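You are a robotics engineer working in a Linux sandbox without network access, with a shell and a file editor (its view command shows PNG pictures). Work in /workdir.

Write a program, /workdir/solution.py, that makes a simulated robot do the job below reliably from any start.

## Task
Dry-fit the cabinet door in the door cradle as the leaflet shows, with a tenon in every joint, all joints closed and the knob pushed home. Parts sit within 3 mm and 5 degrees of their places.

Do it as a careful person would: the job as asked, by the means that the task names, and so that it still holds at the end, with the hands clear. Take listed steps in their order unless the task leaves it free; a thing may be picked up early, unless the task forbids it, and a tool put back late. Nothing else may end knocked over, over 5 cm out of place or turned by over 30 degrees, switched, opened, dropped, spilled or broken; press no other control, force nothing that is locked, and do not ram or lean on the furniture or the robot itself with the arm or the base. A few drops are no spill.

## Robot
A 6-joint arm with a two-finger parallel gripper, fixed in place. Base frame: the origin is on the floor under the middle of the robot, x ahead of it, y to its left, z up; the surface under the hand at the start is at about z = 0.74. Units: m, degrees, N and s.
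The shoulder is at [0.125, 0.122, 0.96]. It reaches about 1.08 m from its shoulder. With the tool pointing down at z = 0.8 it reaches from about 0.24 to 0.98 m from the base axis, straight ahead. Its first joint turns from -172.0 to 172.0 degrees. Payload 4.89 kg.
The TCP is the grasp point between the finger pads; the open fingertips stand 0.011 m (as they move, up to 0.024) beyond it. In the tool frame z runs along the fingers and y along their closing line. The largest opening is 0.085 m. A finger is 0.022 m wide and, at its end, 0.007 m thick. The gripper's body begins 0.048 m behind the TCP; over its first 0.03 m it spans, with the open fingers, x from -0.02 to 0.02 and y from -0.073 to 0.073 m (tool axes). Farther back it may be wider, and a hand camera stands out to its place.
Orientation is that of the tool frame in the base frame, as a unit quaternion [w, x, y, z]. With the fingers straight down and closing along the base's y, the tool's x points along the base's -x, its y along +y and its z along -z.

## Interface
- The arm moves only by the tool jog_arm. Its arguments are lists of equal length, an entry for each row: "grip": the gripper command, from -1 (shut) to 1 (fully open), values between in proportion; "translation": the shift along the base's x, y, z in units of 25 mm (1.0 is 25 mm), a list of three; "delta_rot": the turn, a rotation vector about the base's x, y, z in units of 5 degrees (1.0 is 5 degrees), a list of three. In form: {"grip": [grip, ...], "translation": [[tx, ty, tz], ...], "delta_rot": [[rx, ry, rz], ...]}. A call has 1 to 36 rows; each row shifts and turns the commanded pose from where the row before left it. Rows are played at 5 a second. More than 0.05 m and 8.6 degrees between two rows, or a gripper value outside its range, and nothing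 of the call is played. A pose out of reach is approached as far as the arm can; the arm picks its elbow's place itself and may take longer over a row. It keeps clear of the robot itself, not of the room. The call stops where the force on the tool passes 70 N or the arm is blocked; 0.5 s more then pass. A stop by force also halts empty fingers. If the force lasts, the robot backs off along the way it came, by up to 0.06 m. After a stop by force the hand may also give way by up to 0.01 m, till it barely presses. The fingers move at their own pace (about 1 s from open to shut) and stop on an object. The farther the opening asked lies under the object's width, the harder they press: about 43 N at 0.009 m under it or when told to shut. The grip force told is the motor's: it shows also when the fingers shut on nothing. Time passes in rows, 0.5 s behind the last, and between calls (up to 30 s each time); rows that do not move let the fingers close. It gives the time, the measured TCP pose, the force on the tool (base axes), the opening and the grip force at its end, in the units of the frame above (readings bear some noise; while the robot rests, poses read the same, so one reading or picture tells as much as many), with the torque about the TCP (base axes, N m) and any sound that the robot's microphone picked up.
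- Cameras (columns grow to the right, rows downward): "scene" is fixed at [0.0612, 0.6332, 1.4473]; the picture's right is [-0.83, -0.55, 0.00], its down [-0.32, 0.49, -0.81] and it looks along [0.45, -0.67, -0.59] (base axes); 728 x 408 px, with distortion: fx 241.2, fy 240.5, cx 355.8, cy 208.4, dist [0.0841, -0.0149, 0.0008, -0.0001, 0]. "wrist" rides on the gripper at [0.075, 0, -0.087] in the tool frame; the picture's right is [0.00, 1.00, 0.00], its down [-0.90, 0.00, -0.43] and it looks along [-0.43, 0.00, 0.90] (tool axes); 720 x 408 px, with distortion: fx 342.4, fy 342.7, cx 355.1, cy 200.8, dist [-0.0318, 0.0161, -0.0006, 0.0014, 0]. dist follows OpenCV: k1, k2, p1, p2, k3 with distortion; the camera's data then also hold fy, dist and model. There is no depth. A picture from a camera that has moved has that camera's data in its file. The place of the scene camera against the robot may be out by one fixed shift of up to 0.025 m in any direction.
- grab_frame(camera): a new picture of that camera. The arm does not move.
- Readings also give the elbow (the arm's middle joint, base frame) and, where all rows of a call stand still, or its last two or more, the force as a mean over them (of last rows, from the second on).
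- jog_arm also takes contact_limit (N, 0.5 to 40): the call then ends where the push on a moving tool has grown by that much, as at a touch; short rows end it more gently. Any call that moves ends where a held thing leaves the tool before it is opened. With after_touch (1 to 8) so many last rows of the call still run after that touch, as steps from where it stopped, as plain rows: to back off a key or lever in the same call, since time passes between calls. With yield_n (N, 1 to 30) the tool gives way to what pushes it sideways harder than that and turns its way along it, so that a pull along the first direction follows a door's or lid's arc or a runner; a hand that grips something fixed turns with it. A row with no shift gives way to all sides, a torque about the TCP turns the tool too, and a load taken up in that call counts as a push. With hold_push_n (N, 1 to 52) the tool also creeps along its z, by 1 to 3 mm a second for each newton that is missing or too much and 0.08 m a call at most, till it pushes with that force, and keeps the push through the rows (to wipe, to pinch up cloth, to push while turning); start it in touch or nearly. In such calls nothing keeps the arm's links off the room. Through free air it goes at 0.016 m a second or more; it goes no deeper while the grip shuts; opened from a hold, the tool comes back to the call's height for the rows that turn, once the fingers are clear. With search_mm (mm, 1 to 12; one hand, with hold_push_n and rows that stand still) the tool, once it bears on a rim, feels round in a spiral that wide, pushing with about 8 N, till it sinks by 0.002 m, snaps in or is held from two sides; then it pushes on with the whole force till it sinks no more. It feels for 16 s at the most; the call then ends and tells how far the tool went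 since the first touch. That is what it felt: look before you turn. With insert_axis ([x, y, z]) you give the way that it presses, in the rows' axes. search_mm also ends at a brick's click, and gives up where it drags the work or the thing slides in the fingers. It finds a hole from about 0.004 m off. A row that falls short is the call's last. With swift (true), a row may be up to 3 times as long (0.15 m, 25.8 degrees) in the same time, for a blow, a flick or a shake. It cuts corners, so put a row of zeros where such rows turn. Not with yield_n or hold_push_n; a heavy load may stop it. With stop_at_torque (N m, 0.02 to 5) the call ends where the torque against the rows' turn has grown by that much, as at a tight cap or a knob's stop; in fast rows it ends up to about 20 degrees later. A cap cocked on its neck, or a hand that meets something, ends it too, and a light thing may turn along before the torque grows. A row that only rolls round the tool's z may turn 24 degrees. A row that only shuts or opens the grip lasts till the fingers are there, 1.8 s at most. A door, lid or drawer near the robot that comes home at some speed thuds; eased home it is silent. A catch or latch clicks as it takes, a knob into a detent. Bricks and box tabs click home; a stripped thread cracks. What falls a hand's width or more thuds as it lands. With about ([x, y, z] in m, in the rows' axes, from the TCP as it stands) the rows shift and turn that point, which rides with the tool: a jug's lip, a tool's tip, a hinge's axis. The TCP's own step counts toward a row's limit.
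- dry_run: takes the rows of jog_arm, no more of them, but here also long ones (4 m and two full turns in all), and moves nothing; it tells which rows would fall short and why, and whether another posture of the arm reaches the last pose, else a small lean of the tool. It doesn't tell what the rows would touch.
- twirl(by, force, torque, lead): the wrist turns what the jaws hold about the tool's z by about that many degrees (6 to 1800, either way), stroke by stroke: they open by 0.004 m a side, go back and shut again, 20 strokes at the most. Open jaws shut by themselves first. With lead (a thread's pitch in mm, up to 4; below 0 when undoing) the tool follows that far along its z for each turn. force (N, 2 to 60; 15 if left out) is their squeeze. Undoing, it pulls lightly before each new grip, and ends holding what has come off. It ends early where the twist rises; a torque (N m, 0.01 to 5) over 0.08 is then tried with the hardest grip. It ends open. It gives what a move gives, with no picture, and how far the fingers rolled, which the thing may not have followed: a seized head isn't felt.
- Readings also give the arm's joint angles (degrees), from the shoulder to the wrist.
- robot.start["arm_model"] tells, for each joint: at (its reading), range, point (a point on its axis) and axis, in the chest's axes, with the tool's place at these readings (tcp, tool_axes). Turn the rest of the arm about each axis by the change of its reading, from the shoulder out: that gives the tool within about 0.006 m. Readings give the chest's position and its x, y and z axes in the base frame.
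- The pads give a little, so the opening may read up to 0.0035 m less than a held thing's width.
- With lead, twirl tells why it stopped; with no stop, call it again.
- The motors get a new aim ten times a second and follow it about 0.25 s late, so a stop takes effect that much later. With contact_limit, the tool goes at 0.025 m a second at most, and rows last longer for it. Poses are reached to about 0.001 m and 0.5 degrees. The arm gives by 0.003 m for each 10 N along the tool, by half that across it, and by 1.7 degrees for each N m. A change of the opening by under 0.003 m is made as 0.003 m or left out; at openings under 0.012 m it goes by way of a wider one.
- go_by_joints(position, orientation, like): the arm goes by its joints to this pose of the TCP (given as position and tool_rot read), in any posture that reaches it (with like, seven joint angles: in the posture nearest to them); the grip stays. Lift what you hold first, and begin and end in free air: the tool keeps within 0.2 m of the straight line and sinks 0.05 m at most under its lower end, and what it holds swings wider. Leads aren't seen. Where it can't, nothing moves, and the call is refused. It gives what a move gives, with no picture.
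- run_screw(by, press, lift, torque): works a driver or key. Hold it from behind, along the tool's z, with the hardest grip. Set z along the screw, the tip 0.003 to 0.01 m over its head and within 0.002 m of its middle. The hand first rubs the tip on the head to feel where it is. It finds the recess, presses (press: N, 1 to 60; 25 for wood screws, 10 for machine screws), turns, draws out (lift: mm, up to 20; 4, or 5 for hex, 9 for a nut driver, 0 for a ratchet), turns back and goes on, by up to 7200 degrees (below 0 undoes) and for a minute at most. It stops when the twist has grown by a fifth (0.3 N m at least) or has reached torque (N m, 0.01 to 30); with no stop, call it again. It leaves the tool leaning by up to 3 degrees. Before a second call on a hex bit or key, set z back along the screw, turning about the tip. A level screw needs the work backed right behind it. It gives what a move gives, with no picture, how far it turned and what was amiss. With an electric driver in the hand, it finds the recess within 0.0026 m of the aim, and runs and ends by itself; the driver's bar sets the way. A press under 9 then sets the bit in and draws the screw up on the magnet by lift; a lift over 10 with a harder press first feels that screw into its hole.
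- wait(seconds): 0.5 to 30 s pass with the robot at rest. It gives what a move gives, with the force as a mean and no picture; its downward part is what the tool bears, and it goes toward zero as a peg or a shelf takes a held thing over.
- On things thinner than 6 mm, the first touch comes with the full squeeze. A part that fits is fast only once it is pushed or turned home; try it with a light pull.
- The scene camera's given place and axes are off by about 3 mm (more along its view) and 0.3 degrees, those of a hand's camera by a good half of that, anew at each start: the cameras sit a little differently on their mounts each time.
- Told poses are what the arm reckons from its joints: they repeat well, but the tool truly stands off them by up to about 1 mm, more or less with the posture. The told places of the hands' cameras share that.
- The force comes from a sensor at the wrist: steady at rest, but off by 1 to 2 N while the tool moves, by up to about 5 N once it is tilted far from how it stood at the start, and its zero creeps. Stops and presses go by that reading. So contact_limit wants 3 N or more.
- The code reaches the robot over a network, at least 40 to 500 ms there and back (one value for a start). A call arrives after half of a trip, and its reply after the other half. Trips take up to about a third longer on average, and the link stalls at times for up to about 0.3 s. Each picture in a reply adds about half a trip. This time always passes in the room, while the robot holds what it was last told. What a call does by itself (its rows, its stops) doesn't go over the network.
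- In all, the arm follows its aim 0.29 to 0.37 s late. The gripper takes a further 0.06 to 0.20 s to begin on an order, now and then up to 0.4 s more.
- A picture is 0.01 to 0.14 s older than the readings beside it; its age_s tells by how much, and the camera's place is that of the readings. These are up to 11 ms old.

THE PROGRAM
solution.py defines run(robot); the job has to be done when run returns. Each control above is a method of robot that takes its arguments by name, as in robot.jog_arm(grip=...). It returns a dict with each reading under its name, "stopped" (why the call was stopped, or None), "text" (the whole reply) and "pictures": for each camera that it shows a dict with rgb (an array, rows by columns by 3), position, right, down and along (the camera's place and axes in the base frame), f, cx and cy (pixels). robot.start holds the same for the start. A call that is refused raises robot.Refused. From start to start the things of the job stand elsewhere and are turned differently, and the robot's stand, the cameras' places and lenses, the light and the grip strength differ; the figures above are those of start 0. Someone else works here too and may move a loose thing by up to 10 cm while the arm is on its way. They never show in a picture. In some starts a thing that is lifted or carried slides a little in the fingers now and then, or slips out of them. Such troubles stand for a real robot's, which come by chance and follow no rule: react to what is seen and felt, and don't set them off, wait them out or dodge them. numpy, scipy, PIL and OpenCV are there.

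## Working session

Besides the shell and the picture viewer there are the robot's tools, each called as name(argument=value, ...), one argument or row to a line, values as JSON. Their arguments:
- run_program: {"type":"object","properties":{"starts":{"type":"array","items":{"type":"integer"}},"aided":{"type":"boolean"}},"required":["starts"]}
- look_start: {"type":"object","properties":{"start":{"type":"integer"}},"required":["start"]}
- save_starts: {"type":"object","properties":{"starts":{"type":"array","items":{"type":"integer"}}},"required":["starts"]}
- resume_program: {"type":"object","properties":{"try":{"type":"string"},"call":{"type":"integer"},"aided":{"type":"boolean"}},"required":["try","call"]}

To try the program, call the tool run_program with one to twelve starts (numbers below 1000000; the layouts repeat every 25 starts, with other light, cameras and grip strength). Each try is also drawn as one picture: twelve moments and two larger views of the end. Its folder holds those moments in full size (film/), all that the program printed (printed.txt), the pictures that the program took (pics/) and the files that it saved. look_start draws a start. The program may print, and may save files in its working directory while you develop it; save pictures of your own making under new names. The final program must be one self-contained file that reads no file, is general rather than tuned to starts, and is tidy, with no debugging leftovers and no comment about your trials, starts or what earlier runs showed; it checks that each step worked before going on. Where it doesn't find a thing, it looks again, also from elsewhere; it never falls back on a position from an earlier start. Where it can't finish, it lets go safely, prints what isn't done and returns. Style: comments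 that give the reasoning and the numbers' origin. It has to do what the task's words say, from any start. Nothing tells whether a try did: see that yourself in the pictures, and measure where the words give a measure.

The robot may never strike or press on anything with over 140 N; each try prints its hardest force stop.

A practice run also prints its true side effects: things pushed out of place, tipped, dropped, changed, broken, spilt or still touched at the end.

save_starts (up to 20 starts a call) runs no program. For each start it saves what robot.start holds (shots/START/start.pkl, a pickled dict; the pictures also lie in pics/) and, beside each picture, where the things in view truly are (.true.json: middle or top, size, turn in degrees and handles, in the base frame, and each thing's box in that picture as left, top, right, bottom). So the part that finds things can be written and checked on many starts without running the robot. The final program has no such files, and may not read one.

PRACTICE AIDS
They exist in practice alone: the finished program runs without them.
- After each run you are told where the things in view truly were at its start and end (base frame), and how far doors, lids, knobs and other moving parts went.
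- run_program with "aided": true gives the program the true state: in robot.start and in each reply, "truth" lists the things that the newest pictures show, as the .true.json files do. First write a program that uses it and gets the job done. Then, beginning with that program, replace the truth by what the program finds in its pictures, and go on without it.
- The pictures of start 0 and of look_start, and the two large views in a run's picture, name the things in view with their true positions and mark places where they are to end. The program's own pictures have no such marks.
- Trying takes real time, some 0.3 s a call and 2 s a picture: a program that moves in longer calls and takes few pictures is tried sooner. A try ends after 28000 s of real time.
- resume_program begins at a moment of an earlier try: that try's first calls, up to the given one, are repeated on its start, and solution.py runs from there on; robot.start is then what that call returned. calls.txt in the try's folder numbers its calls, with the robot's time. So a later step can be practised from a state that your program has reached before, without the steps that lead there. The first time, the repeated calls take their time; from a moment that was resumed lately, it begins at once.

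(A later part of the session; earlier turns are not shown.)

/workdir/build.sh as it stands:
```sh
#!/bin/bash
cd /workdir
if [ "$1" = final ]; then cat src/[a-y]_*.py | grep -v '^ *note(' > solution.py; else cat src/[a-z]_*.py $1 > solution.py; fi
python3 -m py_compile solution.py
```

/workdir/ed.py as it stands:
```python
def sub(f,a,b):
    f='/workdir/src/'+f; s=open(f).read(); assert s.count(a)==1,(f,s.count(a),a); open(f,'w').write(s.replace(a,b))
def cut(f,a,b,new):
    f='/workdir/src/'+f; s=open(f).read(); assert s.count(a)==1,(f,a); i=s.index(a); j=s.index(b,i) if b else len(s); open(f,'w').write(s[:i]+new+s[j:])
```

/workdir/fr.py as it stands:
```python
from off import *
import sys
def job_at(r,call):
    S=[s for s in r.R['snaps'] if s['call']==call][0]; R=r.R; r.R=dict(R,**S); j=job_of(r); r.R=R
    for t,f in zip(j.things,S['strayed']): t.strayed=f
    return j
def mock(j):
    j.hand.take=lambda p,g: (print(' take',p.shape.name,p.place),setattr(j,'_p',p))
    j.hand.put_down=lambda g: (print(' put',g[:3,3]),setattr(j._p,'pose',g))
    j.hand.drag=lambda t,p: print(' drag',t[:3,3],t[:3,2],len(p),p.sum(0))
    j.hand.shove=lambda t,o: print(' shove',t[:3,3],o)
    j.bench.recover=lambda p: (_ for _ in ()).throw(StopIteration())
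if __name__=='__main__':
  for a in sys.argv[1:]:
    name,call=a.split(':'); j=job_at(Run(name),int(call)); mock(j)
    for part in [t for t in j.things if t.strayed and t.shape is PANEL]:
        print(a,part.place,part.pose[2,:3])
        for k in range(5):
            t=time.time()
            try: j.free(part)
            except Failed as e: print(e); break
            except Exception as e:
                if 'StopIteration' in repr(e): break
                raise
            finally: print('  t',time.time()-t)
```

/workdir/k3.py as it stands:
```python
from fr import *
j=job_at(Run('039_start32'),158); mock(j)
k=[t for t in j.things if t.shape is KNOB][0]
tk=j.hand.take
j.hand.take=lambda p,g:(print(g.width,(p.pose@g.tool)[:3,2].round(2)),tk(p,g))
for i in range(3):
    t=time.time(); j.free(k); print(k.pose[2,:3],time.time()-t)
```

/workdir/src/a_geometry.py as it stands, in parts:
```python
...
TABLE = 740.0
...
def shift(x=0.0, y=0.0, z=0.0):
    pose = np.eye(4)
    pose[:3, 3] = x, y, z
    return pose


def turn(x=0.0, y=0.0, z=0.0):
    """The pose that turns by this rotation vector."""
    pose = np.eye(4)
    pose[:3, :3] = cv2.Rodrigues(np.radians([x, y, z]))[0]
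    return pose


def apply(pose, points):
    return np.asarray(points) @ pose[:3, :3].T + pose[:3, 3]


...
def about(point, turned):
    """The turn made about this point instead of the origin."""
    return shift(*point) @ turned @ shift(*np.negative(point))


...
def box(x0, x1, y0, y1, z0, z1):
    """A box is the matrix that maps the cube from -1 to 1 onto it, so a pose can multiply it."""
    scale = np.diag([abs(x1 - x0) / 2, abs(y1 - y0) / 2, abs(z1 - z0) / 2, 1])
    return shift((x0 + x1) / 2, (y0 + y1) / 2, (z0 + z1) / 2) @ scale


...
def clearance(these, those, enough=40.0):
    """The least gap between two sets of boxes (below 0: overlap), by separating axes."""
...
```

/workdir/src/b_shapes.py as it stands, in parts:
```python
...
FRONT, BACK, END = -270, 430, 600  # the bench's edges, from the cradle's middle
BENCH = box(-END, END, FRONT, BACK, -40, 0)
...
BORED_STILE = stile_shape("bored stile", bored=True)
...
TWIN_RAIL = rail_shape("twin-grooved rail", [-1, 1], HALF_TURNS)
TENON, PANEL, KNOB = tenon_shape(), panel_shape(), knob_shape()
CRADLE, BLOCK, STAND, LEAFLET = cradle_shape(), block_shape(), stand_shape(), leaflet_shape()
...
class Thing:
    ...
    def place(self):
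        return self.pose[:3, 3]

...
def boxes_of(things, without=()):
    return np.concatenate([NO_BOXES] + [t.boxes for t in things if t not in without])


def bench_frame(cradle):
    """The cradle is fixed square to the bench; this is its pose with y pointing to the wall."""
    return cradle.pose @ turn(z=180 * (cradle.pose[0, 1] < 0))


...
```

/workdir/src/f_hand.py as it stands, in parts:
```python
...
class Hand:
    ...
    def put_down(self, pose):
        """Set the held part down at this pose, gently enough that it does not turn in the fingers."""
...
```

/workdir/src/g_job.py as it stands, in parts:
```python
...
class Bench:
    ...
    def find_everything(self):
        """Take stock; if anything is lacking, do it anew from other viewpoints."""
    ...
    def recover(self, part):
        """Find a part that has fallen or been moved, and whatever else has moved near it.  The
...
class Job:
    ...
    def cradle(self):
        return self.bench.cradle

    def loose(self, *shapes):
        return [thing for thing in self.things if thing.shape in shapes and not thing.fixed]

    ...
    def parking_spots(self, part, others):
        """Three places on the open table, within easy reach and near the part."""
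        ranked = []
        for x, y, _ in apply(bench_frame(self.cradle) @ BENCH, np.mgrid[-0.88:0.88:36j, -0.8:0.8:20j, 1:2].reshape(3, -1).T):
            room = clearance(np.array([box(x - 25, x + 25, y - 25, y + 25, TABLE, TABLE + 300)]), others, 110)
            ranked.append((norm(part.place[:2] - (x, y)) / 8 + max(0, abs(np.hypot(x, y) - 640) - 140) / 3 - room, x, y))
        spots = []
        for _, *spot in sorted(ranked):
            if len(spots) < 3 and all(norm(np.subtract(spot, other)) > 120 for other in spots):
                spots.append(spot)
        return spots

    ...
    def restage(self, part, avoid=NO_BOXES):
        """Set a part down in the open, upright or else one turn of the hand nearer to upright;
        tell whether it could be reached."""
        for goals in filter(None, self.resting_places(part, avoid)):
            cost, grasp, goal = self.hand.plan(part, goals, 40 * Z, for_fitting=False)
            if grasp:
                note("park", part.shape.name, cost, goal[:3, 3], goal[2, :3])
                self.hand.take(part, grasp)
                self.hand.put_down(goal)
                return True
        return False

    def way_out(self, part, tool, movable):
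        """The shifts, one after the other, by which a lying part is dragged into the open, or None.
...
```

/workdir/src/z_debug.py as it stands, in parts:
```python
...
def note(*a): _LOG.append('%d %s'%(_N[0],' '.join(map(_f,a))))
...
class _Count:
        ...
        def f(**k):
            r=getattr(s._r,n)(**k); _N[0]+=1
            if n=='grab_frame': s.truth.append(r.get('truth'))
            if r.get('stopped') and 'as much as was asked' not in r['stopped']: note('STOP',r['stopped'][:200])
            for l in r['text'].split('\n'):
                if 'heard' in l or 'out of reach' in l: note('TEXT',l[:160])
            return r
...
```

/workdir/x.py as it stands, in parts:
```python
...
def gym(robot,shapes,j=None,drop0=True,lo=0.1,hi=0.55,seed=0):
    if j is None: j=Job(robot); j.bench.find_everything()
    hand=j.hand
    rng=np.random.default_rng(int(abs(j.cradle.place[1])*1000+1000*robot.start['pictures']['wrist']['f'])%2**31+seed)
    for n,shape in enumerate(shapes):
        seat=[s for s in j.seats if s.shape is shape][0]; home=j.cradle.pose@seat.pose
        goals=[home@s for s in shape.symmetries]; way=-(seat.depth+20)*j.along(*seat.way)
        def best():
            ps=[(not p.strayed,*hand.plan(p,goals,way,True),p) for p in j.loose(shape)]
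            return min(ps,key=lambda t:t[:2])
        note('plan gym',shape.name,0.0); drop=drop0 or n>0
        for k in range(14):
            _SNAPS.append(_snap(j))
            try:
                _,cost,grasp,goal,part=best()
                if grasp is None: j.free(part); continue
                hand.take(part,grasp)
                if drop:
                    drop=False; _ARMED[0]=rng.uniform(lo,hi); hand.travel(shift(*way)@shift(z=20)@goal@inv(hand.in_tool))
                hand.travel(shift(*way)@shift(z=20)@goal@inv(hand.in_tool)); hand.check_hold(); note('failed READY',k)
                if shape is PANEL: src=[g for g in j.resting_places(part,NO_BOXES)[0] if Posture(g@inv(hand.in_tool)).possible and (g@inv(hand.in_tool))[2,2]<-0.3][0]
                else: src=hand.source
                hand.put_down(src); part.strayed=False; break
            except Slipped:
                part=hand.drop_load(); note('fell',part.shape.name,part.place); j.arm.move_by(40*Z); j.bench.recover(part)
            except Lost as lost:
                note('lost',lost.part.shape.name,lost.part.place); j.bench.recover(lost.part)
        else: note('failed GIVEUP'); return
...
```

```bash
cd /workdir; cat > e1.py <<'E'
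from ed import *
cut('g_job.py','        for x, y, _ in apply(bench_frame(self.cradle) @ BENCH, np.mgrid','        spots = []','''        for u, v in itertools.product(range(70 - END, END - 60, 30), range(FRONT + 70, BACK - 60, 30)):
            x, y, _ = apply(bench_frame(self.cradle), (u, v, 0))
            column = box(x - 25, x + 25, y - 25, y + 25, TABLE, TABLE + 300)
            room = min(clearance(column[None], others, 110), END - 25 - abs(u), v - FRONT - 25)
            ranked.append((norm(part.place[:2] - (x, y)) / 8 + max(0, abs(np.hypot(x, y) - 640) - 140) / 3 - room, x, y))
''')
E
python3 e1.py; ./build.sh; python3 k3.py; grep -n "BENCH" src/*; cat src/d_search.py
```

```text
9.1 [ 0. -0. -1.]
 take knob [586.63  62.35 760.24]
 put [669.23 400.34 760.  ]
[ 0. -0. -1.] 1.454671859741211
9.1 [-0.    0.34 -0.94]
 take knob [669.23 400.34 760.  ]
 put [459.28 280.25 756.47]
[ 0.49 -0.85 -0.17] 2.187335252761841
27.6 [-0.09  0.15 -0.98]
 take knob [459.28 280.25 756.47]
 put [639.23 400.33 750.31]
[ 0.48 -0.82  0.31] 1.0141503810882568
src/b_shapes.py:14:BENCH = box(-END, END, FRONT, BACK, -40, 0)
src/d_search.py:6:BENCH_X = np.arange(340.0, 1140.0, CELL)
src/d_search.py:7:BENCH_Y = np.arange(-740.0, 540.0, CELL)
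src/d_search.py:43:            grid = np.stack(np.meshgrid(BENCH_X, BENCH_Y, [height], indexing="ij"), -1)[:, :, 0]
src/d_search.py:79:        return [(best[i, j], shift(BENCH_X[i], BENCH_Y[j]) @ turn(z=headings[i, j]) @ rest)
src/d_search.py:127:        depth = first_hit(eye, rays, np.concatenate([[bench_frame(cradle) @ BENCH], boxes_of(things)]))
src/d_search.py:173:        self.corner = np.array([BENCH_X[0], BENCH_Y[0]])
src/d_search.py:174:        cells = np.mgrid[BENCH_X[0]:BENCH_X[-1]:3, BENCH_Y[0]:BENCH_Y[-1]:3, 0:1][..., 0].transpose(1, 2, 0)
# ---------------------------------------------------------------------------------------------
# Finding: where on the bench a shape's top outline shows in several pictures at once
# ---------------------------------------------------------------------------------------------

CELL = 2.0
BENCH_X = np.arange(340.0, 1140.0, CELL)
BENCH_Y = np.arange(-740.0, 540.0, CELL)


# The attitudes in which a part can rest on a level top, in groups: upright first, and each group
# at most a quarter turn of the hand from an earlier one.  The knob lies on its head's rim and peg,
# tilted by 72 degrees; let go at 100 degrees, it sinks into that attitude.
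ON_END, ON_FACE, UPSIDE_DOWN = [turn(y=90), turn(y=-90)], [turn(x=90), turn(x=-90)], [turn(x=180)]
ATTITUDES = {PLAIN_STILE: [[UPRIGHT], ON_END, ON_FACE + UPSIDE_DOWN],
             BORED_STILE: [[UPRIGHT], ON_END, ON_FACE + UPSIDE_DOWN],
             END_RAIL: [[UPRIGHT] + UPSIDE_DOWN, ON_END + ON_FACE],
             TWIN_RAIL: [[UPRIGHT] + UPSIDE_DOWN, ON_END + ON_FACE],
             TENON: [[UPRIGHT] + UPSIDE_DOWN, ON_FACE],
             KNOB: [[turn(y=tilt) @ way for tilt in tilts for way in KNOB.symmetries]
                    for tilts in ((72, 0), (100,), (180,))]}


def resting(shape, attitude, floor=TABLE):
    """The pose of a shape that rests in this attitude over the base frame's origin."""
    surface = np.vstack(shape.bodies) if shape.bodies else corners(shape.boxes)
    return shift(z=floor - apply(attitude, surface)[:, 2].min()) @ attitude


class Survey:
    """A set of views in which things are searched for."""

    def __init__(self, views):
        self.views = views
        self.spectra = {}

    def spectrum(self, height):
        """The views' edges laid onto the level plane at this height, as a Fourier transform.

        An edge is a complex number of twice its angle.  Edges that truly lie at this height fall
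        on the same cell from every view and add up; all others smear out.
        """
        if height not in self.spectra:
            grid = np.stack(np.meshgrid(BENCH_X, BENCH_Y, [height], indexing="ij"), -1)[:, :, 0]
            total, count = np.zeros(grid.shape[:2], np.complex64), np.zeros(grid.shape[:2])
            for view in self.views:
                pixels = view.project(grid.reshape(-1, 3)).reshape(*grid.shape[:2], 2)
                plan = cv2.GaussianBlur(view.sample(pixels), (0, 0), 0.7)
                slope = np.gradient(plan, axis=0) + 1j * np.gradient(plan, axis=1)
                field = (slope ** 2).sum(2) / view.grain ** 2
                shown = cv2.remap(view.unmasked(), pixels.astype(np.float32), None, cv2.INTER_NEAREST)
                total += shown * field / (abs(field) + 16)
                count += shown
            self.spectra[height] = fft.fft2((total / np.maximum(count, 1.5)).astype(np.complex64))
        return self.spectra[height]

    def candidates(self, shape, rest, number):
        """The poses, best first, at which the shape's level outline matches the laid-out edges."""
        edges = moved_edges(rest, shape.edges)[:, :6]
        if shape.bodies:
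            edges = np.vstack(outline(Thing(shape, rest), lambda points: points[:, :2]))
        else:
            edges = edges[edges[:, 2] > edges[:, 2].max() - 0.1]
        spectrum = self.spectrum(round(edges[:, 2].mean()))
        points, normals = edges[:, :2] @ (1, 1j), edges[:, 3:5] @ (1j, -1)
        best = np.full(spectrum.shape, -1.0)
        headings = np.zeros(spectrum.shape)
        # From one heading to the next the outline's far end moves by two cells.  Only the stand
        # looks much different after half a turn.
        for angle in np.arange(0, np.pi * (1 + (shape is STAND)), 2 * CELL / abs(points).max()):
            cells = points * np.exp(1j * angle) / CELL
            pattern = np.zeros(spectrum.shape, np.complex64)
            np.add.at(pattern, (np.rint(cells.real).astype(int), np.rint(cells.imag).astype(int)),
                      (normals * np.exp(1j * angle)) ** 2)
            match = fft.ifft2(spectrum * fft.fft2(pattern).conj()).real / len(points)
            headings[match > best] = np.degrees(angle)
            best = np.maximum(best, match)
        i, j = np.nonzero(best == cv2.dilate(best, np.ones((9, 9))))
        order = np.argsort(-best[i, j])[:number]
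        return [(best[i, j], shift(BENCH_X[i], BENCH_Y[j]) @ turn(z=headings[i, j]) @ rest)
                for i, j in zip(i[order], j[order])]

    def leaflet(self):
        """The leaflet is found as the sheet that is white inside its edges and not outside."""
        u, v = np.meshgrid(np.linspace(-225, 225, 16), np.linspace(-163.5, 163.5, 12))
        inside = ((abs(u) < 210) & (abs(v) < 148.5)).ravel()
        marks = apply(SHEET, np.c_[u.ravel(), v.ravel(), 0 * u.ravel()])
        # In its least channel paper is the brightest thing in view; table and oak stay under 80 %.
        least = [view.image.min(2) * view.unmasked() for view in self.views]
        paper = np.percentile(least, 99.7)
        whites = [np.clip((image / paper - 0.74) / 0.12, 0, 1).astype(np.float32) for image in least]

        def match(trials):
            flat = (marks[:, :2] @ (1, 1j)) * np.exp(1j * np.radians(trials[:, 2:]))
            points = np.stack([flat.real + trials[:, :1], flat.imag + trials[:, 1:2],
                               0 * flat.real + marks[:, 2] + TABLE], -1).reshape(-1, 3)
            white = 0
            for view, mask in zip(self.views, whites):
                pixels = view.project(points).astype(np.float32).reshape(len(trials), -1, 2)
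                white = white + cv2.remap(mask, pixels, None, cv2.INTER_LINEAR)
            return white[:, inside].sum(1) - 3 * white[:, ~inside].sum(1)

        random = np.random.default_rng(0)
        trials = random.uniform((750, -450, -115), (1150, 300, -65), (1500, 3))
        for scatter in (25, 12, 6, 3):
            best = trials[np.argsort(-match(trials))[:10]]
            steps = random.normal(size=(400, 3)) * (scatter, scatter, scatter / 5)
            trials = np.vstack([best, np.repeat(best, 40, axis=0) + steps])
        x, y, angle = trials[match(trials).argmax()]
        return Thing(LEAFLET, shift(x, y, TABLE) @ turn(z=angle))


# ---------------------------------------------------------------------------------------------
# Finding a stray part, which may lie or lean any way: by the edges that no known thing explains
# ---------------------------------------------------------------------------------------------

class Traces:
    """For each pixel of a view: how far the nearest unexplained edge is, by its direction, and
    how deep the known room lies behind it (0 where the picture can tell nothing new)."""

    DIRECTIONS = 8

    def __init__(self, view, things, cradle):
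        self.view = view
        size = view.lens.size
        pixels = np.mgrid[1.5:size[1]:4, 1.5:size[0]:4][::-1].reshape(2, -1).T
        eye, rays = view.camera[:3, 3], view.lens.rays(pixels) @ view.camera[:3, :3].T
        depth = first_hit(eye, rays, np.concatenate([[bench_frame(cradle) @ BENCH], boxes_of(things)]))
        # Print is full of edges, and so is the room beyond the bench.
        printed = [*grown(boxes_of(t for t in things if t.shape is LEAFLET), 8), cradle.pose @ LETTERING]
        depth[first_hit(eye, rays, np.array(printed)) <= depth] = 0
        depth = cv2.erode(np.float32(depth.reshape(size[::-1] // 4)), np.ones((2, 2)))
        self.depth = cv2.resize(depth, tuple(size), interpolation=cv2.INTER_NEAREST)
        telling = view.unmasked()
        for thing in things:
            edges = view.edges(thing, things)
            ends = np.stack([view.project(edges[:, :3] + d * edges[:, 3:]) for d in (-3, 3)], 1)
            cv2.polylines(telling, np.rint(ends).astype(np.int32), False, 0, 3)
        self.depth *= telling

        # Slopes in grains per pixel.  A true edge loses half of its slope in a wide blur, a shadow none.
        slope, soft = ((cv2.Sobel(image, -1, 1, 0) + 1j * cv2.Sobel(image, -1, 0, 1)) / (8 * view.grain)
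                       for image in (view.image, cv2.GaussianBlur(view.image, (0, 0), 3)))
        ridges = cv2.Canny(np.int16(100 * slope.real), np.int16(100 * slope.imag), 170, 330, L2gradient=True)
        edges = (ridges > 0) & (self.depth > 0) & (norm(slope, axis=2) - norm(soft, axis=2) > 1.3)
        doubled = np.angle((slope ** 2).sum(2))
        self.distance = np.uint8([  # in quarter pixels
            4 * cv2.distanceTransform(np.uint8(~edges | (np.cos(doubled - angle) < 0.75)), cv2.DIST_L2, 3).clip(0, 63)
            for angle in np.arange(self.DIRECTIONS) * 2 * np.pi / self.DIRECTIONS])

    def evidence(self, sketch, poses, blur):
        """For each pose: edges that show add to it, missing ones take away; `blur` is in mm."""
        lens, poses = self.view.lens, inv(self.view.camera) @ poses
        turns, places = poses[:, :3, :3].swapaxes(1, 2), poses[:, None, :3, 3]
        points = sketch[:, :3] @ turns + places
        if sketch.shape[1] == 6:  # a rounded shape shows a point where its surface is seen edgewise
            across = sketch[:, 3:] @ turns
            shown = 3 * (abs((across * unit(points)).sum(2)) < 0.2)
        else:
            across = np.cross(points, sketch[:, 3:6] @ turns)
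            shown = np.minimum(*((faces @ turns * points).sum(2) for faces in (sketch[:, 6:9], sketch[:, 9:]))) < 0
        pixels = np.rint(lens.project(points.reshape(-1, 3))).astype(int)
        u, v = np.clip(pixels, 0, lens.size - 1).T.reshape(2, len(poses), -1)
        direction = np.rint(np.arctan2(across[..., 1], across[..., 0]) / np.pi * self.DIRECTIONS).astype(int)
        miss = self.distance[direction % self.DIRECTIONS, v, u] / 4 * points[..., 2] / lens.focal[0]
        shown = shown * (points[..., 2] < self.depth[v, u] + 3)
        return (shown * (np.exp(-0.5 * (miss / blur) ** 2) - 0.3)).mean(1)


class Relief:
    """The heights of what is known to stand on the table, in cells of 3 mm."""

    def __init__(self, things):
        self.corner = np.array([BENCH_X[0], BENCH_Y[0]])
        cells = np.mgrid[BENCH_X[0]:BENCH_X[-1]:3, BENCH_Y[0]:BENCH_Y[-1]:3, 0:1][..., 0].transpose(1, 2, 0)
        sky, ground = 1e7 * Z, np.concatenate([[TABLE_TOP], boxes_of(things)])
        self.heights = np.array([sky[2] * (1 - first_hit(sky, row - sky, ground)) for row in cells])

    def drop(self, poses, points):
        """The poses, moved up or down till the first of these points of the part bears."""
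        points = points @ poses[:, :3, :3].swapaxes(1, 2) + poses[:, None, :3, 3]
        cells = (points[..., :2] - self.corner) / 3 + 0.5
        i, j = np.clip(cells, 0, np.subtract(self.heights.shape, 1)).astype(int).T
        poses = poses.copy()
        poses[:, 2, 3] += (self.heights[i, j].T - points[..., 2]).max(1)
        return poses


def sketch_of(shape):
    """A few samples that stand for a shape: of its box's edges, or, for the knob, (point, normal)
    where it reaches farthest in each of many directions."""
    if shape is not KNOB:
        return box_edges(shape.boxes[0], shape.half.max() / 4)
    heights, angles = np.linspace(-0.99, 0.99, 120), 2.4 * np.arange(120)  # the golden angle spreads them evenly
    normals = np.c_[np.sqrt(1 - heights ** 2)[:, None] * np.c_[np.cos(angles), np.sin(angles)], heights]
    surface = np.vstack(shape.bodies)
    return np.c_[surface[(surface @ normals.T).argmax(0)], normals]


def hunt(shape, traces, relief, spot, scatter):
    """The pose near `spot` in which a shape's sketch best explains the traces, or None if nothing
    shows.  Many random poses are dropped onto the relief; the best breed, with ever less change."""
    random, sketch = np.random.default_rng(0), sketch_of(shape)
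    levers = np.maximum(np.roll(shape.half, 1), np.roll(shape.half, 2))
    quarter_turns = Rotation.create_group("O")

    def dropped(places, scatter):
        """Half of them rest on a face, the others on an edge."""
        count = len(places)
        angles = random.uniform(0, (45, 360), (count, 2)) * random.integers((0, 1), 2, (count, 2))
        poses = np.tile(UPRIGHT, (count, 1, 1))
        poses[:, :3, :3] = (Rotation.from_euler("xz", angles, degrees=True)
                            * quarter_turns[random.integers(24, size=count)]).as_matrix()
        poses[:, :3, 3] = random.normal(places, scatter)
        return relief.drop(poses, sketch[:, :3])

    def changed(poses, size):
        sizes = size * random.uniform(0.2, 1.5, (len(poses), 1)) * random.normal(size=(2, len(poses), 3))
        steps = np.tile(UPRIGHT, (len(poses), 1, 1))
        steps[:, :3, :3] = Rotation.from_rotvec(sizes[0] / levers).as_matrix()
        steps[:, :3, 3] = sizes[1] * (1 + shape.half / 60)  # long edges say little about lengthwise shifts
        return poses @ steps

    poses = dropped(np.tile(spot, (30000, 1)), scatter)
    for blur in np.geomspace(6, 1, 16):
        scores = np.concatenate([sum(trace.evidence(sketch, batch, blur) for trace in traces)
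                                 for batch in np.array_split(poses, len(poses) // 1000)])
        best = poses[np.argsort(-scores)[:int(12 * blur ** 2)]]
        parents = best[random.integers(len(best), size=4000)]
        poses = np.concatenate([best, changed(parents[:3000], blur / 2),
                                dropped(parents[3000:, :3, 3], shape.half.mean() / 3)])
    note("hunt", scores.max())
    return best[0] if scores.max() > 0.05 else None


def make_out(shape, pose, views, things, relief):
    """The pose that explains the views best, given that of a shape's sketch: any way round, and
    at rest on a level top unless leaning fits clearly better."""
    angle = np.degrees(1.5 / shape.half.max())
    ways = [UPRIGHT] if shape in (TENON, PANEL, KNOB) else [UPRIGHT, *HALF_TURNS]
    if shape is KNOB:  # the sketch tells mainly where its head is
        levels = [shift(*apply(pose, KNOB_HEAD)) @ turn(z=yaw) @ turn(y=tilt) @ shift(*-KNOB_HEAD)
                  for tilt in (0, 72, 180) for yaw in range(0, 360, 30 if tilt % 180 else 360)]
    else:
        up = pose[:3, abs(pose[2, :3]).argmax()]
        levels = [nudged(pose, np.r_[0, 0, 0, righting(up * np.sign(up[2]))]) @ way for way in ways]
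    hull = sketch_of(shape) if shape is KNOB else box_edges(shape.boxes[0], 5)
    starts = [(pose @ way, [1.5] * 3, [angle] * 3, 1) for way in ways]
    starts += [(level, (1.5, 1.5, 0.3), (0, 0, angle), 1.2) for level in relief.drop(np.array(levels), hull[:, :3])]
    ranked = []
    for start, shifts, turns, weight in starts:
        part = Thing(shape, start)
        fit(part, views, things, freedom(UPRIGHT, shifts, turns))
        ranked.append((weight * evidence(part, views, things), part.pose))
    note("make_out", np.array([score for score, _ in ranked]))
    pose = max(ranked, key=lambda entry: entry[0])[1]
    if shape is KNOB:  # turned about its axis so that one of the holds on it is level
        x, y, z = pose[:3, 2]
        return shift(*pose[:3, 3]) @ turn(z=np.degrees(np.arctan2(y, x))) @ turn(y=np.degrees(np.arctan2(np.hypot(x, y), z)))
    return pose
```

```bash
cd /workdir; cat src/c_vision.py
```

```text
# ---------------------------------------------------------------------------------------------
# Seeing: fitting a shape's edges to the wrist camera's pictures
# ---------------------------------------------------------------------------------------------

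class Lens:
    """The wrist camera's optics, and its mount, which differs a little from the told one."""

    def __init__(self, picture):
        self.focal = np.array([picture["f"], picture["fy"]])
        self.centre = np.array([picture["cx"], picture["cy"]])
        self.distortion = picture["dist"]
        self.size = np.array(picture["rgb"].shape[1::-1])
        self.mount = CAMERA

    def project(self, points):
        """Pixels of points in the camera's frame; those far out of view land far outside."""
        x, y = np.clip(points[:, :2] / np.maximum(points[:, 2:], 1e-3), -2, 2).T
        k1, k2, p1, p2, k3 = self.distortion
        r2 = x * x + y * y
        radial = 1 + r2 * (k1 + r2 * (k2 + r2 * k3))
        return self.centre + self.focal * np.c_[
            x * radial + 2 * p1 * x * y + p2 * (r2 + 2 * x * x),
            y * radial + 2 * p2 * x * y + p1 * (r2 + 2 * y * y)]

    def rays(self, pixels):
        """The way back: for each pixel, the point at depth 1."""
        points = np.c_[(pixels - self.centre) / self.focal, np.ones(len(pixels))]
        for _ in range(3):
            points[:, :2] += (pixels - self.project(points)) / self.focal
        return points

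    def shows(self, pixels, border=4):
        return ((pixels > border) & (pixels < self.size - 1 - border)).all(1)


def outline(thing, project):
    """Samples (point, direction) along the silhouette of a thing's rounded bodies."""
    clouds = [apply(thing.pose, body) for body in thing.shape.bodies]
    pixels = [project(cloud).astype(np.float32) for cloud in clouds]
    hulls = [cv2.convexHull(p, returnPoints=False)[:, 0] for p in pixels]
    result = []
    for k, (cloud, hull) in enumerate(zip(clouds, hulls)):
        ring = np.r_[hull, hull[0]]
        run = np.r_[0, np.cumsum(norm(np.diff(pixels[k][ring], axis=0), axis=1))]
        marks = np.arange(1, run[-1] - 1, max(2.5, run[-1] / 70))
        before, points, after = (
            np.array([np.interp(marks + d, run, c) for c in cloud[ring].T]).T for d in (-1, 0, 1))
        others = [p[h] for i, (p, h) in enumerate(zip(pixels, hulls)) if i != k]
        free = [all(cv2.pointPolygonTest(other, tuple(pixel), True) < -1 for other in others)
                for pixel in project(points)]
        result.append(np.c_[points, unit(after - before)][np.array(free, bool)])
    return result


class View:
    """One picture of the wrist camera, with the tool's pose and the fingers that are in it."""

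    def __init__(self, lens, picture, position, opening):
        self.lens = lens
        # The camera's axes are told with more digits than the tool's own orientation.
        axes = np.array([picture["right"], picture["down"], picture["along"]]).T
        self.tool = shift(*position)
        self.tool[:3, :3] = Rotation.from_matrix(axes).as_matrix() @ CAMERA[:3, :3].T
        self.fingers = self.tool @ grown(finger_boxes(opening), 1.0)
        self.held, self.held_boxes = None, NO_BOXES
        self.image = cv2.GaussianBlur(picture["rgb"].astype(np.float32), (0, 0), 0.7)
        # An edge is as sure as it stands out from the grain, which the median slope measures.
        self.grain = max(1.0, np.median(norm(self.image[:, 1:] - self.image[:, :-1], axis=2)))

    @property
    def camera(self):
        return self.tool @ self.lens.mount

    def project(self, points):
        return self.lens.project(apply(inv(self.camera), points))

    def sample(self, pixels):
        pixels = pixels.astype(np.float32)
        return cv2.remap(self.image, pixels[..., 0], pixels[..., 1], cv2.INTER_CUBIC,
                         borderMode=cv2.BORDER_REPLICATE)

    def unmasked(self):
        """1 where the picture shows the room, 0 where it shows the fingers."""
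        mask = np.ones(self.image.shape[:2], np.uint8)
        for finger in self.fingers:
            cv2.fillConvexPoly(mask, cv2.convexHull(self.project(corners(finger)).astype(np.int32)), 0)
        return cv2.erode(mask, np.ones((9, 9)), borderValue=0)

    def sees(self, points, obstacles):
        eye, blockers = self.camera[:3, 3], np.concatenate([self.fingers, obstacles])
        return self.lens.shows(self.project(points)) & (first_hit(eye, points - eye, blockers) >= 1)

    def edges(self, thing, things):
        """The samples (point, direction) of a thing's edges that this picture can show."""
        edges = moved_edges(thing.pose, thing.shape.edges)
        to_eye = unit(self.camera[:3, 3] - edges[:, :3])
        facing = np.maximum((edges[:, 6:9] * to_eye).sum(1), (edges[:, 9:] * to_eye).sum(1))
        edges = np.vstack([edges[facing > 0.12, :6], *outline(thing, self.project)])
        # Shrunk a little, the boxes do not hide the edges that lie in their own faces.
        solids = boxes_of(things, [thing, self.held])
        solids = grown(np.concatenate([solids, boxes_of([] if thing.shape.bodies else [thing])]), -0.3)
        if thing is not self.held:
            solids = np.concatenate([solids, self.held_boxes])
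        return edges[self.sees(edges[:, :3], solids)]


class Tracks:
    """For each edge sample in a view: the picture's slope along a short track across the edge,
    and how far along that track (px) a step of the thing or of the camera's mount moves it."""

    STEP = 0.5

    def __init__(self, view, thing, things, reach):
        edges = view.edges(thing, things)
        self.count = len(edges)
        if self.count == 0:
            return
        into = inv(view.camera)
        self.points, local = edges[:, :3], apply(into, edges[:, :3])
        self.pixels = view.lens.project(local)
        along = unit(view.project(self.points + 0.1 * edges[:, 3:]) - self.pixels)
        self.across = along[:, ::-1] * (-1, 1)
        pull = np.c_[self.across, -(self.across * local[:, :2]).sum(1) / local[:, 2]]
        pull *= view.lens.focal[0] / local[:, 2:]
        force = pull @ into[:3, :3]
        self.by_thing = np.c_[force, np.radians(np.cross(self.points - thing.place, force))]
        self.by_mount = -np.c_[pull, np.radians(np.cross(local, pull))]

        spots = np.arange(-reach - 1, reach + 1.1, self.STEP)
        tracks = self.pixels[:, None] + spots[:, None] * self.across[:, None]
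        colours = np.mean([view.sample(tracks + d * along[:, None]) for d in (-1, 0, 1)], axis=0)
        self.spots = spots[1:-1]
        self.slope = norm(colours[:, 2:] - colours[:, :-2], axis=2) / view.grain
        self.ridges = np.zeros_like(self.slope)
        middle = self.slope[:, 1:-1]
        self.ridges[:, 1:-1] = middle * (middle >= self.slope[:, 2:]) * (middle > self.slope[:, :-2])

    def nearest(self, reach):
        """Where the likeliest edge lies on each track (px), and how sure it is (0 to 1)."""
        sure = sureness(self.ridges)
        best = (sure * np.exp(-0.5 * (self.spots / (0.6 * reach)) ** 2)).argmax(1)
        best, rows = np.clip(best, 1, len(self.spots) - 2), np.arange(self.count)
        a, b, c = (self.slope[rows, best + d] for d in (-1, 0, 1))
        offsets = self.spots[best] + self.STEP * (a - c) / (2 * np.minimum(a - 2 * b + c, -1e-6))
        return np.clip(offsets, -reach - 1, reach + 1), sure[rows, best]


def sureness(slope):
    """Half sure at three times the grain; beyond that a stronger edge counts little more."""
    return slope ** 2 / (slope ** 2 + 9)


def tracks_of(thing, views, things, reach):
    return [t for t in (Tracks(view, thing, things, reach) for view in views) if t.count]


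def support(thing, views, things):
    """For each edge sample in view: how well the picture bears it out (0 to 1), and the
    direction in which it pins the thing down."""
    rows = [np.empty((0, 4))]
    for tracks in tracks_of(thing, views, things, 2):
        offsets, sure = tracks.nearest(2)
        rows.append(np.c_[sure * np.exp(-0.5 * (offsets / 0.8) ** 2), unit(tracks.by_thing[:, :3])])
    rows = np.vstack(rows)
    return rows[:, 0], rows[:, 1:]


def agreement(thing, views, things):
    """The share of a thing's edges in view that the pictures bear out."""
    scores, _ = support(thing, views, things)
    return scores.sum() / max(len(scores), 12)


def weakest_agreement(thing, views, things):
    """The same for the level direction that is borne out least: a model that has slid along
    some long edge still agrees well on the whole, but not here."""
    scores, directions = support(thing, views, things)
    level = directions[:, :2]
    shares = np.linalg.solve(level.T @ level + np.eye(2), level.T @ (scores[:, None] * level))
    return np.linalg.eigvals(shares).real.min()


def evidence(thing, views, things):
    """A sum for telling like shapes apart: edges that show add to it, missing ones take away."""
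    return (support(thing, views, things)[0] - 0.35).sum()


def freedom(frame, shifts, turns, pivot=None):
    """How a pose is expected to stray: the columns are one standard deviation along and about
    each axis of `frame`.  The turns are about the point `pivot`, given from the pose's origin."""
    axes = frame[:3, :3]
    result = np.zeros((6, 6))
    result[:3, :3], result[3:, 3:] = axes * shifts, axes * turns
    if pivot is not None:
        result[:3, 3:] = np.cross(pivot, np.radians(result[3:, 3:].T)).T
    return result


def on_level(shifts, heading_spread, rise=0.0):
    """The spread of a thing that rests on a level top, whose height is known to `rise`."""
    return freedom(UPRIGHT, (shifts, shifts, rise), (0, 0, heading_spread))


def resting_spread(thing, shifts):
    """The spread of a thing at rest that is known to about `shifts` mm; one that rests on a level
    top keeps its tilt and nearly its height, but a panel can lean by 5 degrees in its slot."""
    angle = np.degrees(shifts / max(60, thing.shape.half.max()))
    if thing.shape is PANEL and abs(thing.pose[2, 2]) > np.cos(np.radians(7)):
        return freedom(thing.pose, (shifts, shifts / 2, 0.3), (1.5 * shifts, 0, angle), -50 * Z)
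    if abs(thing.pose[2, :3]).max() > np.cos(np.radians(1.5)):
        return on_level(shifts, angle, 0.3)
    return freedom(UPRIGHT, [shifts] * 3, [angle] * 3)


def snap(thing, views, things, spread):
    """Move a thing to the best of many trial poses; this tells close parallel edges apart."""
    reach = 30
    all_tracks = tracks_of(thing, views, things, reach)
    if not all_tracks:
        return
    moves = np.vstack([t.by_thing for t in all_tracks]) @ spread
    ridges = sureness(np.vstack([t.ridges for t in all_tracks])).astype(np.float32)
    spots, rows = all_tracks[0].spots, np.arange(len(moves))[:, None]
    random = np.random.default_rng(0)
    best = np.zeros((6, 1))
    for scatter, blur in ((1.2, 2.5), (0.4, 1.5), (0.15, 0.8)):
        bell = np.exp(-0.5 * ((spots[:, None] - spots) / blur) ** 2).astype(np.float32)
        support = np.max([np.roll(ridges, d, axis=1) * bell[0, abs(d)]
                          for d in range(-int(5 * blur), int(5 * blur) + 1)], axis=0)
        support[:, [0, -1]] = 0
        trials = np.c_[best, np.repeat(best, 1200 // best.shape[1], axis=1)]
        trials[:, best.shape[1]:] += scatter * random.normal(size=(6, 1200))
        columns = np.rint((moves @ trials - spots[0]) / Tracks.STEP).astype(int)
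        scores = support[rows, np.clip(columns, 0, len(spots) - 1)].mean(0)
        best = trials[:, np.argsort(0.004 * (trials ** 2).sum(0) - scores)[:12]]
    thing.pose = nudged(thing.pose, spread @ best[:, 0])


def adjust(spreads, views, things, reaches, strayed=(), mount_spread=np.zeros((6, 6))):
    """Robust least squares for the poses of the things in `spreads` and for the camera's mount.
    `strayed` tells, in standard deviations, how far they have come from what was expected."""
    lens, size = views[0].lens, 6 * len(spreads) + 6
    strayed = np.pad(strayed, (0, size - len(strayed)))
    for reach in reaches:
        moves, found = [], []
        for k, (thing, spread) in enumerate(spreads.items()):
            for tracks in tracks_of(thing, views, things, reach):
                moves.append(np.c_[np.pad(tracks.by_thing @ spread, ((0, 0), (6 * k, size - 12 - 6 * k))),
                                   tracks.by_mount @ mount_spread])
                found.append(tracks.nearest(reach))
        if not moves:
            return
        moves, (offsets, sure), step = np.vstack(moves), np.hstack(found), np.zeros(size)
        for _ in range(8):
            # Neighbouring samples share their errors, so each counts as good to only 0.7 px.
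            weights = sure / (1 + ((offsets - moves @ step) / (reach / 4)) ** 2) / 0.7 ** 2
            step = np.linalg.solve(moves.T @ (weights[:, None] * moves) + np.eye(size),
                                   moves.T @ (weights * offsets) - strayed)
        strayed = strayed + step
        for (thing, spread), own in zip(spreads.items(), step.reshape(-1, 6)):
            thing.pose = nudged(thing.pose, spread @ own)
        lens.mount = lens.mount @ nudged(np.eye(4), mount_spread @ step[-6:])


def fit(thing, views, things, spread, search=True):
    """Fit a thing's pose to the views; tell how well it then agrees with them."""
    start = thing.pose
    if search:
        snap(thing, views, things, spread)
    moved = np.r_[thing.place - start[:3, 3], rotation_between(start, thing.pose)]
    adjust({thing: spread}, views, things, (3, 2, 2), np.linalg.pinv(spread) @ moved)
    return agreement(thing, views, things)


def calibrate(targets, views, things):
    """Fit the camera's mount, which is told to about 2 mm and 0.2 degrees, along with things
    that stand on the table and show in many views."""
    adjust({target: on_level(2, 0.5) for target in targets}, views, things, (6, 4, 3, 2, 2),
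           mount_spread=np.diag([2, 2, 2, 0.25, 0.25, 0.25]))
```

```bash
cd /workdir; sed -i 's/for k in range(14):/for k in range(7):/' gym.py; cat gym.py > x.py; echo 'def experiment(robot): gym(robot,[KNOB],restore(robot,"039_start32",158),False)' >> x.py; ./build.sh x.py; ls runs | tail -5
```

```text
038_start36
039_start27
039_start29
039_start32
039_start36
```

resume_program(
  try="039_start32",
  call=158,
  aided=true,
)

```text
start 32: the program ran to its end; ended at 451 s after 146 calls; force stops 0; side effects: none; picture: runs/040_start32/film.png
truly, at the start (base frame, m): plain door stile middle [0.539, -0.039, 0.762], turned -101.0 degrees; bored door stile middle [0.45, -0.214, 0.762], turned -97.0 degrees; door end rail middle [0.44, 0.17, 0.795], turned -128.0 degrees; beech tenon middle [0.59, -0.414, 0.772], turned -54.0 degrees; beech tenon middle [0.672, -0.433, 0.772], turned -54.0 degrees; twin-grooved rail middle [0.524, 0.364, 0.795], turned -92.0 degrees; beech tenon middle [0.628, -0.465, 0.772], turned -54.0 degrees; beech tenon middle [0.679, -0.349, 0.772], turned -54.0 degrees; door end rail middle [0.726, 0.105, 0.795], turned 137.0 degrees; beech tenon middle [0.635, -0.381, 0.772], turned -54.0 degrees; beech tenon middle [0.717, -0.401, 0.772], turned -54.0 degrees; walnut door panel middle [0.735, 0.246, 0.81], turned -94.0 degrees; walnut door panel middle [0.795, 0.242, 0.81], turned -94.0 degrees; walnut door knob middle [0.651, -0.07, 0.772], turned 33.0 degrees; tenon block middle [0.629, -0.425, 0.752], turned -54.0 degrees
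truly, at the end (base frame, m): plain door stile middle [0.539, -0.039, 0.762], turned -101.0 degrees; door end rail middle [0.44, 0.17, 0.795], turned -128.0 degrees; beech tenon middle [0.672, -0.433, 0.772], turned -54.0 degrees; twin-grooved rail middle [0.524, 0.364, 0.795], turned -92.0 degrees; beech tenon middle [0.628, -0.465, 0.772], turned -54.0 degrees; beech tenon middle [0.679, -0.349, 0.772], turned -54.0 degrees; door end rail middle [0.726, 0.105, 0.795], turned 137.0 degrees; beech tenon middle [0.717, -0.401, 0.772], turned -54.0 degrees; walnut door panel middle [0.735, 0.246, 0.81], turned -94.0 degrees; walnut door panel middle [0.795, 0.242, 0.81], turned -94.0 degrees; walnut door knob middle [0.45, 0.286, 0.75], turned -168.0 degrees; rail stand middle [0.675, 0.25, 0.752], turned -94.0 degrees
cpu 24 MB 461 seats 0
```

```bash
cd /workdir; python3 logs.py 040 | cut -c1-900; grep -v probe runs/040_start32/log.txt | cut -c1-150 | head -40
```

```text
32 |gk <park c4 up 0 -0 -1> H(1,-1,-3) <park c9 up 0 -1 -0> h <park c6 up 0 -1 0> <lost@231> <found 450,286,751 up -0.9 0.0 0.3 s0.66 @268> h <failed READY 3@291> h
160 plan gym knob 0.00
160 park knob 4.23 [669.23 400.34 760.00] [0.00 -0.00 -1.00]
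177 grip 10.10 9.10 [-0.26 0.28 0.21]
183 hold 0.76 0.93 [1.04 0.14 -1.46] [0.06 -3.12 -0.00]
188 park knob 8.99 [459.28 280.25 756.47] [0.49 -0.85 -0.17]
206 grip 10.10 9.10 [-0.20 -0.18 -0.10]
212 hold 0.89 0.92 [-0.13 0.07 0.65] [0.02 -0.18 -0.01]
222 park knob 6.32 [639.23 400.33 750.31] [0.48 -0.82 0.31]
231 lost knob [456.03 283.51 754.11]
248 hunt 1.91
248 guess [450.33 286.47 750.24] [-0.54 0.79 0.31]
268 hunt 2.06
268 make_out [140.86 -64.53 -82.31 -65.68 -64.87 -36.58 -27.70 -45.79 -67.25 -69.17 -53.05 -11.99 169.34 -44.37 -13.79]
268 found knob [450.44 286.17 751.31] [-0.95 0.00 0.31] 0.66
286 grip 27.70 27.60 [-0.28 -0.38 0.09]
291 hold 0.71 0.73 [-0.13 0.36 0.28] [-0.00 -0.09 0.01]
291 failed READY 3
295 hold 0.70 0.71 [-0.12 0.04 0.14] [-0.01 -0.06 0.02]
```

```bash
cd /workdir; cat > e1.py <<'E'
from ed import *
sub('g_job.py','''                self.hand.put_down(goal)
                return True
''','''                self.hand.put_down(goal)
                if part.shape is KNOB:  # it may roll
                    self.bench.recover(part)
                return True
''')
E
python3 e1.py; cat gym.py > x.py; cat >> x.py <<'E'
def experiment(robot):
    j=Job(robot); j.bench.find_everything(); rng=np.random.default_rng(int(abs(j.cradle.place[1])*1000))
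    for shape,group in ((TENON,(BLOCK,TENON)),(PANEL,(STAND,PANEL)),(BORED_STILE,(BORED_STILE,)),(TWIN_RAIL,(TWIN_RAIL,))):
        G=j.loose(*group); lead=j.loose(group[0])[0]; true=[t.pose for t in G]; others=boxes_of(j.things,G)
        for _ in range(200):
            a=rng.uniform(0,6.28); M=shift(*rng.uniform(40,100)*np.array([np.cos(a),np.sin(a)]))@about(lead.place,turn(z=rng.uniform(-25,25)))
            if clearance(M@boxes_of(G),others)>10 and (M@lead.pose)[0,3]>450: break
        else: continue
        for t in G: t.pose=M@t.pose
        note('failed MOVED',lead.shape.name,lead.place-inv(M)[:3,:3]@lead.place-inv(M)[:3,3])
        try: gym(robot,[shape],j,False)
        except Failed as e:
            note('failed FAIL',e,[f.name for f in _tb.extract_tb(e.__traceback__)][-3:]); return
        note('failed ERR',np.array([min(norm(t.place-p[:3,3]) for p in true) for t in G if t in j.things]),len(j.bench.missing))
        for t in j.things: t.strayed=False
E
./build.sh x.py
```

```text
(no output)
```

run_program(
  starts=[26,28,31,34],
  aided=true,
)

```text
start 26: the program ran to its end; ended at 667 s after 429 calls; force stops 0; side effects: none; picture: runs/041_start26/film.png
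truly, at the start (base frame, m): plain door stile middle [0.738, -0.229, 0.762], turned -90.0 degrees; bored door stile middle [0.46, -0.276, 0.762], turned -102.0 degrees; door end rail middle [0.657, 0.015, 0.795], turned -173.0 degrees; beech tenon middle [0.654, -0.509, 0.772], turned -116.0 degrees; beech tenon middle [0.676, -0.59, 0.772], turned -116.0 degrees; twin-grooved rail middle [0.555, -0.143, 0.795], turned -124.0 degrees; beech tenon middle [0.626, -0.566, 0.772], turned -116.0 degrees; beech tenon middle [0.753, -0.557, 0.772], turned -116.0 degrees; door end rail middle [0.795, -0.172, 0.795], turned -115.0 degrees; beech tenon middle [0.704, -0.533, 0.772], turned -116.0 degrees; beech tenon middle [0.725, -0.614, 0.772], turned -116.0 degrees; walnut door panel middle [0.684, 0.128, 0.81], turned -84.0 degrees; walnut door panel middle [0.744, 0.134, 0.81], turned -84.0 degrees; walnut door knob middle [0.567, -0.312, 0.76], turned 148.0 degrees; rail stand middle [0.625, 0.121, 0.752], turned -84.0 degrees
truly, at the end (base frame, m): plain door stile middle [0.738, -0.229, 0.762], turned -90.0 degrees; bored door stile middle [0.46, -0.275, 0.762], turned -103.0 degrees; door end rail middle [0.657, 0.015, 0.795], turned -173.0 degrees; beech tenon middle [0.654, -0.509, 0.772], turned -116.0 degrees; beech tenon middle [0.676, -0.59, 0.772], turned -116.0 degrees; twin-grooved rail middle [0.557, -0.144, 0.795], turned -124.0 degrees; beech tenon middle [0.626, -0.566, 0.772], turned -116.0 degrees; beech tenon middle [0.753, -0.557, 0.772], turned -115.0 degrees; door end rail middle [0.795, -0.172, 0.795], turned -115.0 degrees; beech tenon middle [0.704, -0.533, 0.772], turned -116.0 degrees; beech tenon middle [0.725, -0.614, 0.772],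 turned -116.0 degrees; walnut door panel middle [0.744, 0.134, 0.81], turned -84.0 degrees; walnut door knob middle [0.567, -0.312, 0.76], turned 148.0 degrees; rail stand middle [0.625, 0.121, 0.752], turned -84.0 degrees; cabinet door leaflet middle [0.956, -0.246, 0.873], turned -89.0 degrees; tenon block middle [0.663, -0.548, 0.752], turned -116.0 degrees
cpu 64 MB 323 seats 0

start 28: the program ran to its end; ended at 676 s after 442 calls; force stops 0; side effects: none; picture: runs/041_start28/film.png
truly, at the start (base frame, m): plain door stile middle [0.785, -0.103, 0.762], turned -86.0 degrees; bored door stile middle [0.642, -0.149, 0.762], turned -91.0 degrees; door end rail middle [0.765, 0.369, 0.795], turned -97.0 degrees; beech tenon middle [0.767, -0.369, 0.772], turned -75.0 degrees; beech tenon middle [0.837, -0.417, 0.772], turned -75.0 degrees; beech tenon middle [0.783, -0.431, 0.772], turned -75.0 degrees; beech tenon middle [0.873, -0.341, 0.772], turned -75.0 degrees; door end rail middle [0.679, 0.068, 0.795], turned -9.0 degrees; beech tenon middle [0.82, -0.355, 0.772], turned -75.0 degrees; beech tenon middle [0.89, -0.403, 0.772], turned -75.0 degrees; walnut door panel middle [0.869, 0.293, 0.81], turned -83.0 degrees; walnut door panel middle [0.929, 0.301, 0.81], turned -83.0 degrees; walnut door knob middle [0.723, -0.231, 0.76], turned 120.0 degrees
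truly, at the end (base frame, m): plain door stile middle [0.785, -0.103, 0.762], turned -86.0 degrees; bored door stile middle [0.642, -0.149, 0.762], turned -91.0 degrees; door end rail middle [0.765, 0.369, 0.795], turned -97.0 degrees; beech tenon middle [0.767, -0.369, 0.772], turned -75.0 degrees; beech tenon middle [0.837, -0.417, 0.772], turned -75.0 degrees; twin-grooved rail middle [0.971, 0.379, 0.795], turned -110.0 degrees; beech tenon middle [0.783, -0.431, 0.772], turned -75.0 degrees; beech tenon middle [0.874, -0.342, 0.772], turned -76.0 degrees; door end rail middle [0.679, 0.068, 0.795], turned -9.0 degrees; beech tenon middle [0.82, -0.355, 0.772], turned -75.0 degrees; beech tenon middle [0.89, -0.403, 0.772], turned -75.0 degrees; walnut door panel middle [0.866, 0.292, 0.81], turned -83.0 degrees; walnut door panel middle [0.929, 0.301, 0.81], turned -83.0 degrees; walnut door knob middle [0.723, -0.231, 0.76], turned 120.0 degrees; rail stand middle [0.81, 0.286, 0.752], turned -83.0 degrees; cabinet door leaflet middle [1.133, 0.053, 0.873], turned -96.0 degrees
cpu 65 MB 316 seats 0

start 31: the program ran to its end; ended at 680 s after 430 calls; force stops 0; side effects: none; picture: runs/041_start31/film.png
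truly, at the start (base frame, m): plain door stile middle [0.654, 0.028, 0.762], turned -94.0 degrees; bored door stile middle [0.534, -0.025, 0.762], turned -88.0 degrees; door end rail middle [0.53, 0.316, 0.795], turned 177.0 degrees; beech tenon middle [0.796, -0.283, 0.772], turned -95.0 degrees; beech tenon middle [0.845, -0.352, 0.772], turned -95.0 degrees; twin-grooved rail middle [0.861, 0.133, 0.795], turned -148.0 degrees; beech tenon middle [0.79, -0.347, 0.772], turned -95.0 degrees; beech tenon middle [0.906, -0.294, 0.772], turned -95.0 degrees; door end rail middle [0.907, 0.283, 0.795], turned 54.0 degrees; beech tenon middle [0.851, -0.289, 0.772], turned -95.0 degrees; beech tenon middle [0.9, -0.358, 0.772], turned -95.0 degrees; walnut door panel middle [0.76, 0.3, 0.81], turned -90.0 degrees; walnut door panel middle [0.82, 0.3, 0.81], turned -90.0 degrees; walnut door knob middle [0.636, -0.343, 0.76], turned 137.0 degrees
truly, at the end (base frame, m): plain door stile middle [0.654, 0.028, 0.762], turned -94.0 degrees; bored door stile middle [0.534, -0.026, 0.762], turned -87.0 degrees; door end rail middle [0.53, 0.316, 0.795], turned 177.0 degrees; beech tenon middle [0.796, -0.283, 0.772], turned -95.0 degrees; beech tenon middle [0.845, -0.352, 0.772], turned -95.0 degrees; twin-grooved rail middle [0.862, 0.134, 0.795], turned -147.0 degrees; beech tenon middle [0.79, -0.347, 0.772], turned -95.0 degrees; beech tenon middle [0.906, -0.294, 0.772], turned -95.0 degrees; door end rail middle [0.907, 0.283, 0.795], turned 54.0 degrees; beech tenon middle [0.851, -0.289, 0.772], turned -96.0 degrees; beech tenon middle [0.9, -0.358, 0.772], turned -95.0 degrees; walnut door panel middle [0.76, 0.3, 0.81], turned -90.0 degrees; walnut door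 panel middle [0.816, 0.301, 0.81], turned -90.0 degrees; walnut door knob middle [0.636, -0.343, 0.76], turned 137.0 degrees; cabinet door leaflet middle [1.07, -0.024, 0.873], turned -88.0 degrees; rail stand middle [0.7, 0.3, 0.752], turned -90.0 degrees
cpu 66 MB 310 seats 0

start 34: the program ran to its end; ended at 708 s after 432 calls; force stops 0; side effects: none; picture: runs/041_start34/film.png
truly, at the start (base frame, m): plain door stile middle [0.559, -0.025, 0.762], turned 76.0 degrees; bored door stile middle [0.469, 0.053, 0.762], turned -88.0 degrees; door end rail middle [0.604, 0.178, 0.795], turned 135.0 degrees; beech tenon middle [0.711, -0.325, 0.772], turned -75.0 degrees; beech tenon middle [0.781, -0.373, 0.772], turned -75.0 degrees; twin-grooved rail middle [0.849, 0.241, 0.795], turned 13.0 degrees; beech tenon middle [0.728, -0.387, 0.772], turned -75.0 degrees; beech tenon middle [0.817, -0.297, 0.772], turned -75.0 degrees; door end rail middle [0.559, 0.399, 0.795], turned 108.0 degrees; beech tenon middle [0.764, -0.311, 0.772], turned -75.0 degrees; beech tenon middle [0.834, -0.359, 0.772], turned -75.0 degrees; walnut door panel middle [0.71, 0.3, 0.81], turned -90.0 degrees; walnut door panel middle [0.77, 0.3, 0.81], turned -90.0 degrees; walnut door knob middle [0.821, -0.086, 0.76], turned -123.0 degrees; tenon block middle [0.743, -0.35, 0.752], turned -75.0 degrees
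truly, at the end (base frame, m): plain door stile middle [0.559, -0.025, 0.762], turned 76.0 degrees; bored door stile middle [0.469, 0.054, 0.762], turned -87.0 degrees; door end rail middle [0.604, 0.178, 0.795], turned 135.0 degrees; beech tenon middle [0.711, -0.325, 0.772], turned -75.0 degrees; beech tenon middle [0.781, -0.373, 0.772], turned -75.0 degrees; twin-grooved rail middle [0.848, 0.241, 0.795], turned 13.0 degrees; beech tenon middle [0.728, -0.387, 0.772], turned -75.0 degrees; beech tenon middle [0.818, -0.297, 0.772], turned -75.0 degrees; door end rail middle [0.559, 0.399, 0.795], turned 108.0 degrees; beech tenon middle [0.764, -0.311, 0.772], turned -75.0 degrees; beech tenon middle [0.834, -0.359, 0.772], turned -75.0 degrees; walnut door panel middle [0.71, 0.3, 0.81], turned -90.0 degrees; walnut door panel middle [0.774, 0.301, 0.81], turned -90.0 degrees; walnut door knob middle [0.821, -0.086, 0.76], turned -123.0 degrees; rail stand middle [0.65, 0.3, 0.752], turned -90.0 degrees; cabinet door leaflet middle [0.974, -0.033, 0.873], turned -88.0 degrees
cpu 62 MB 320 seats 0
```

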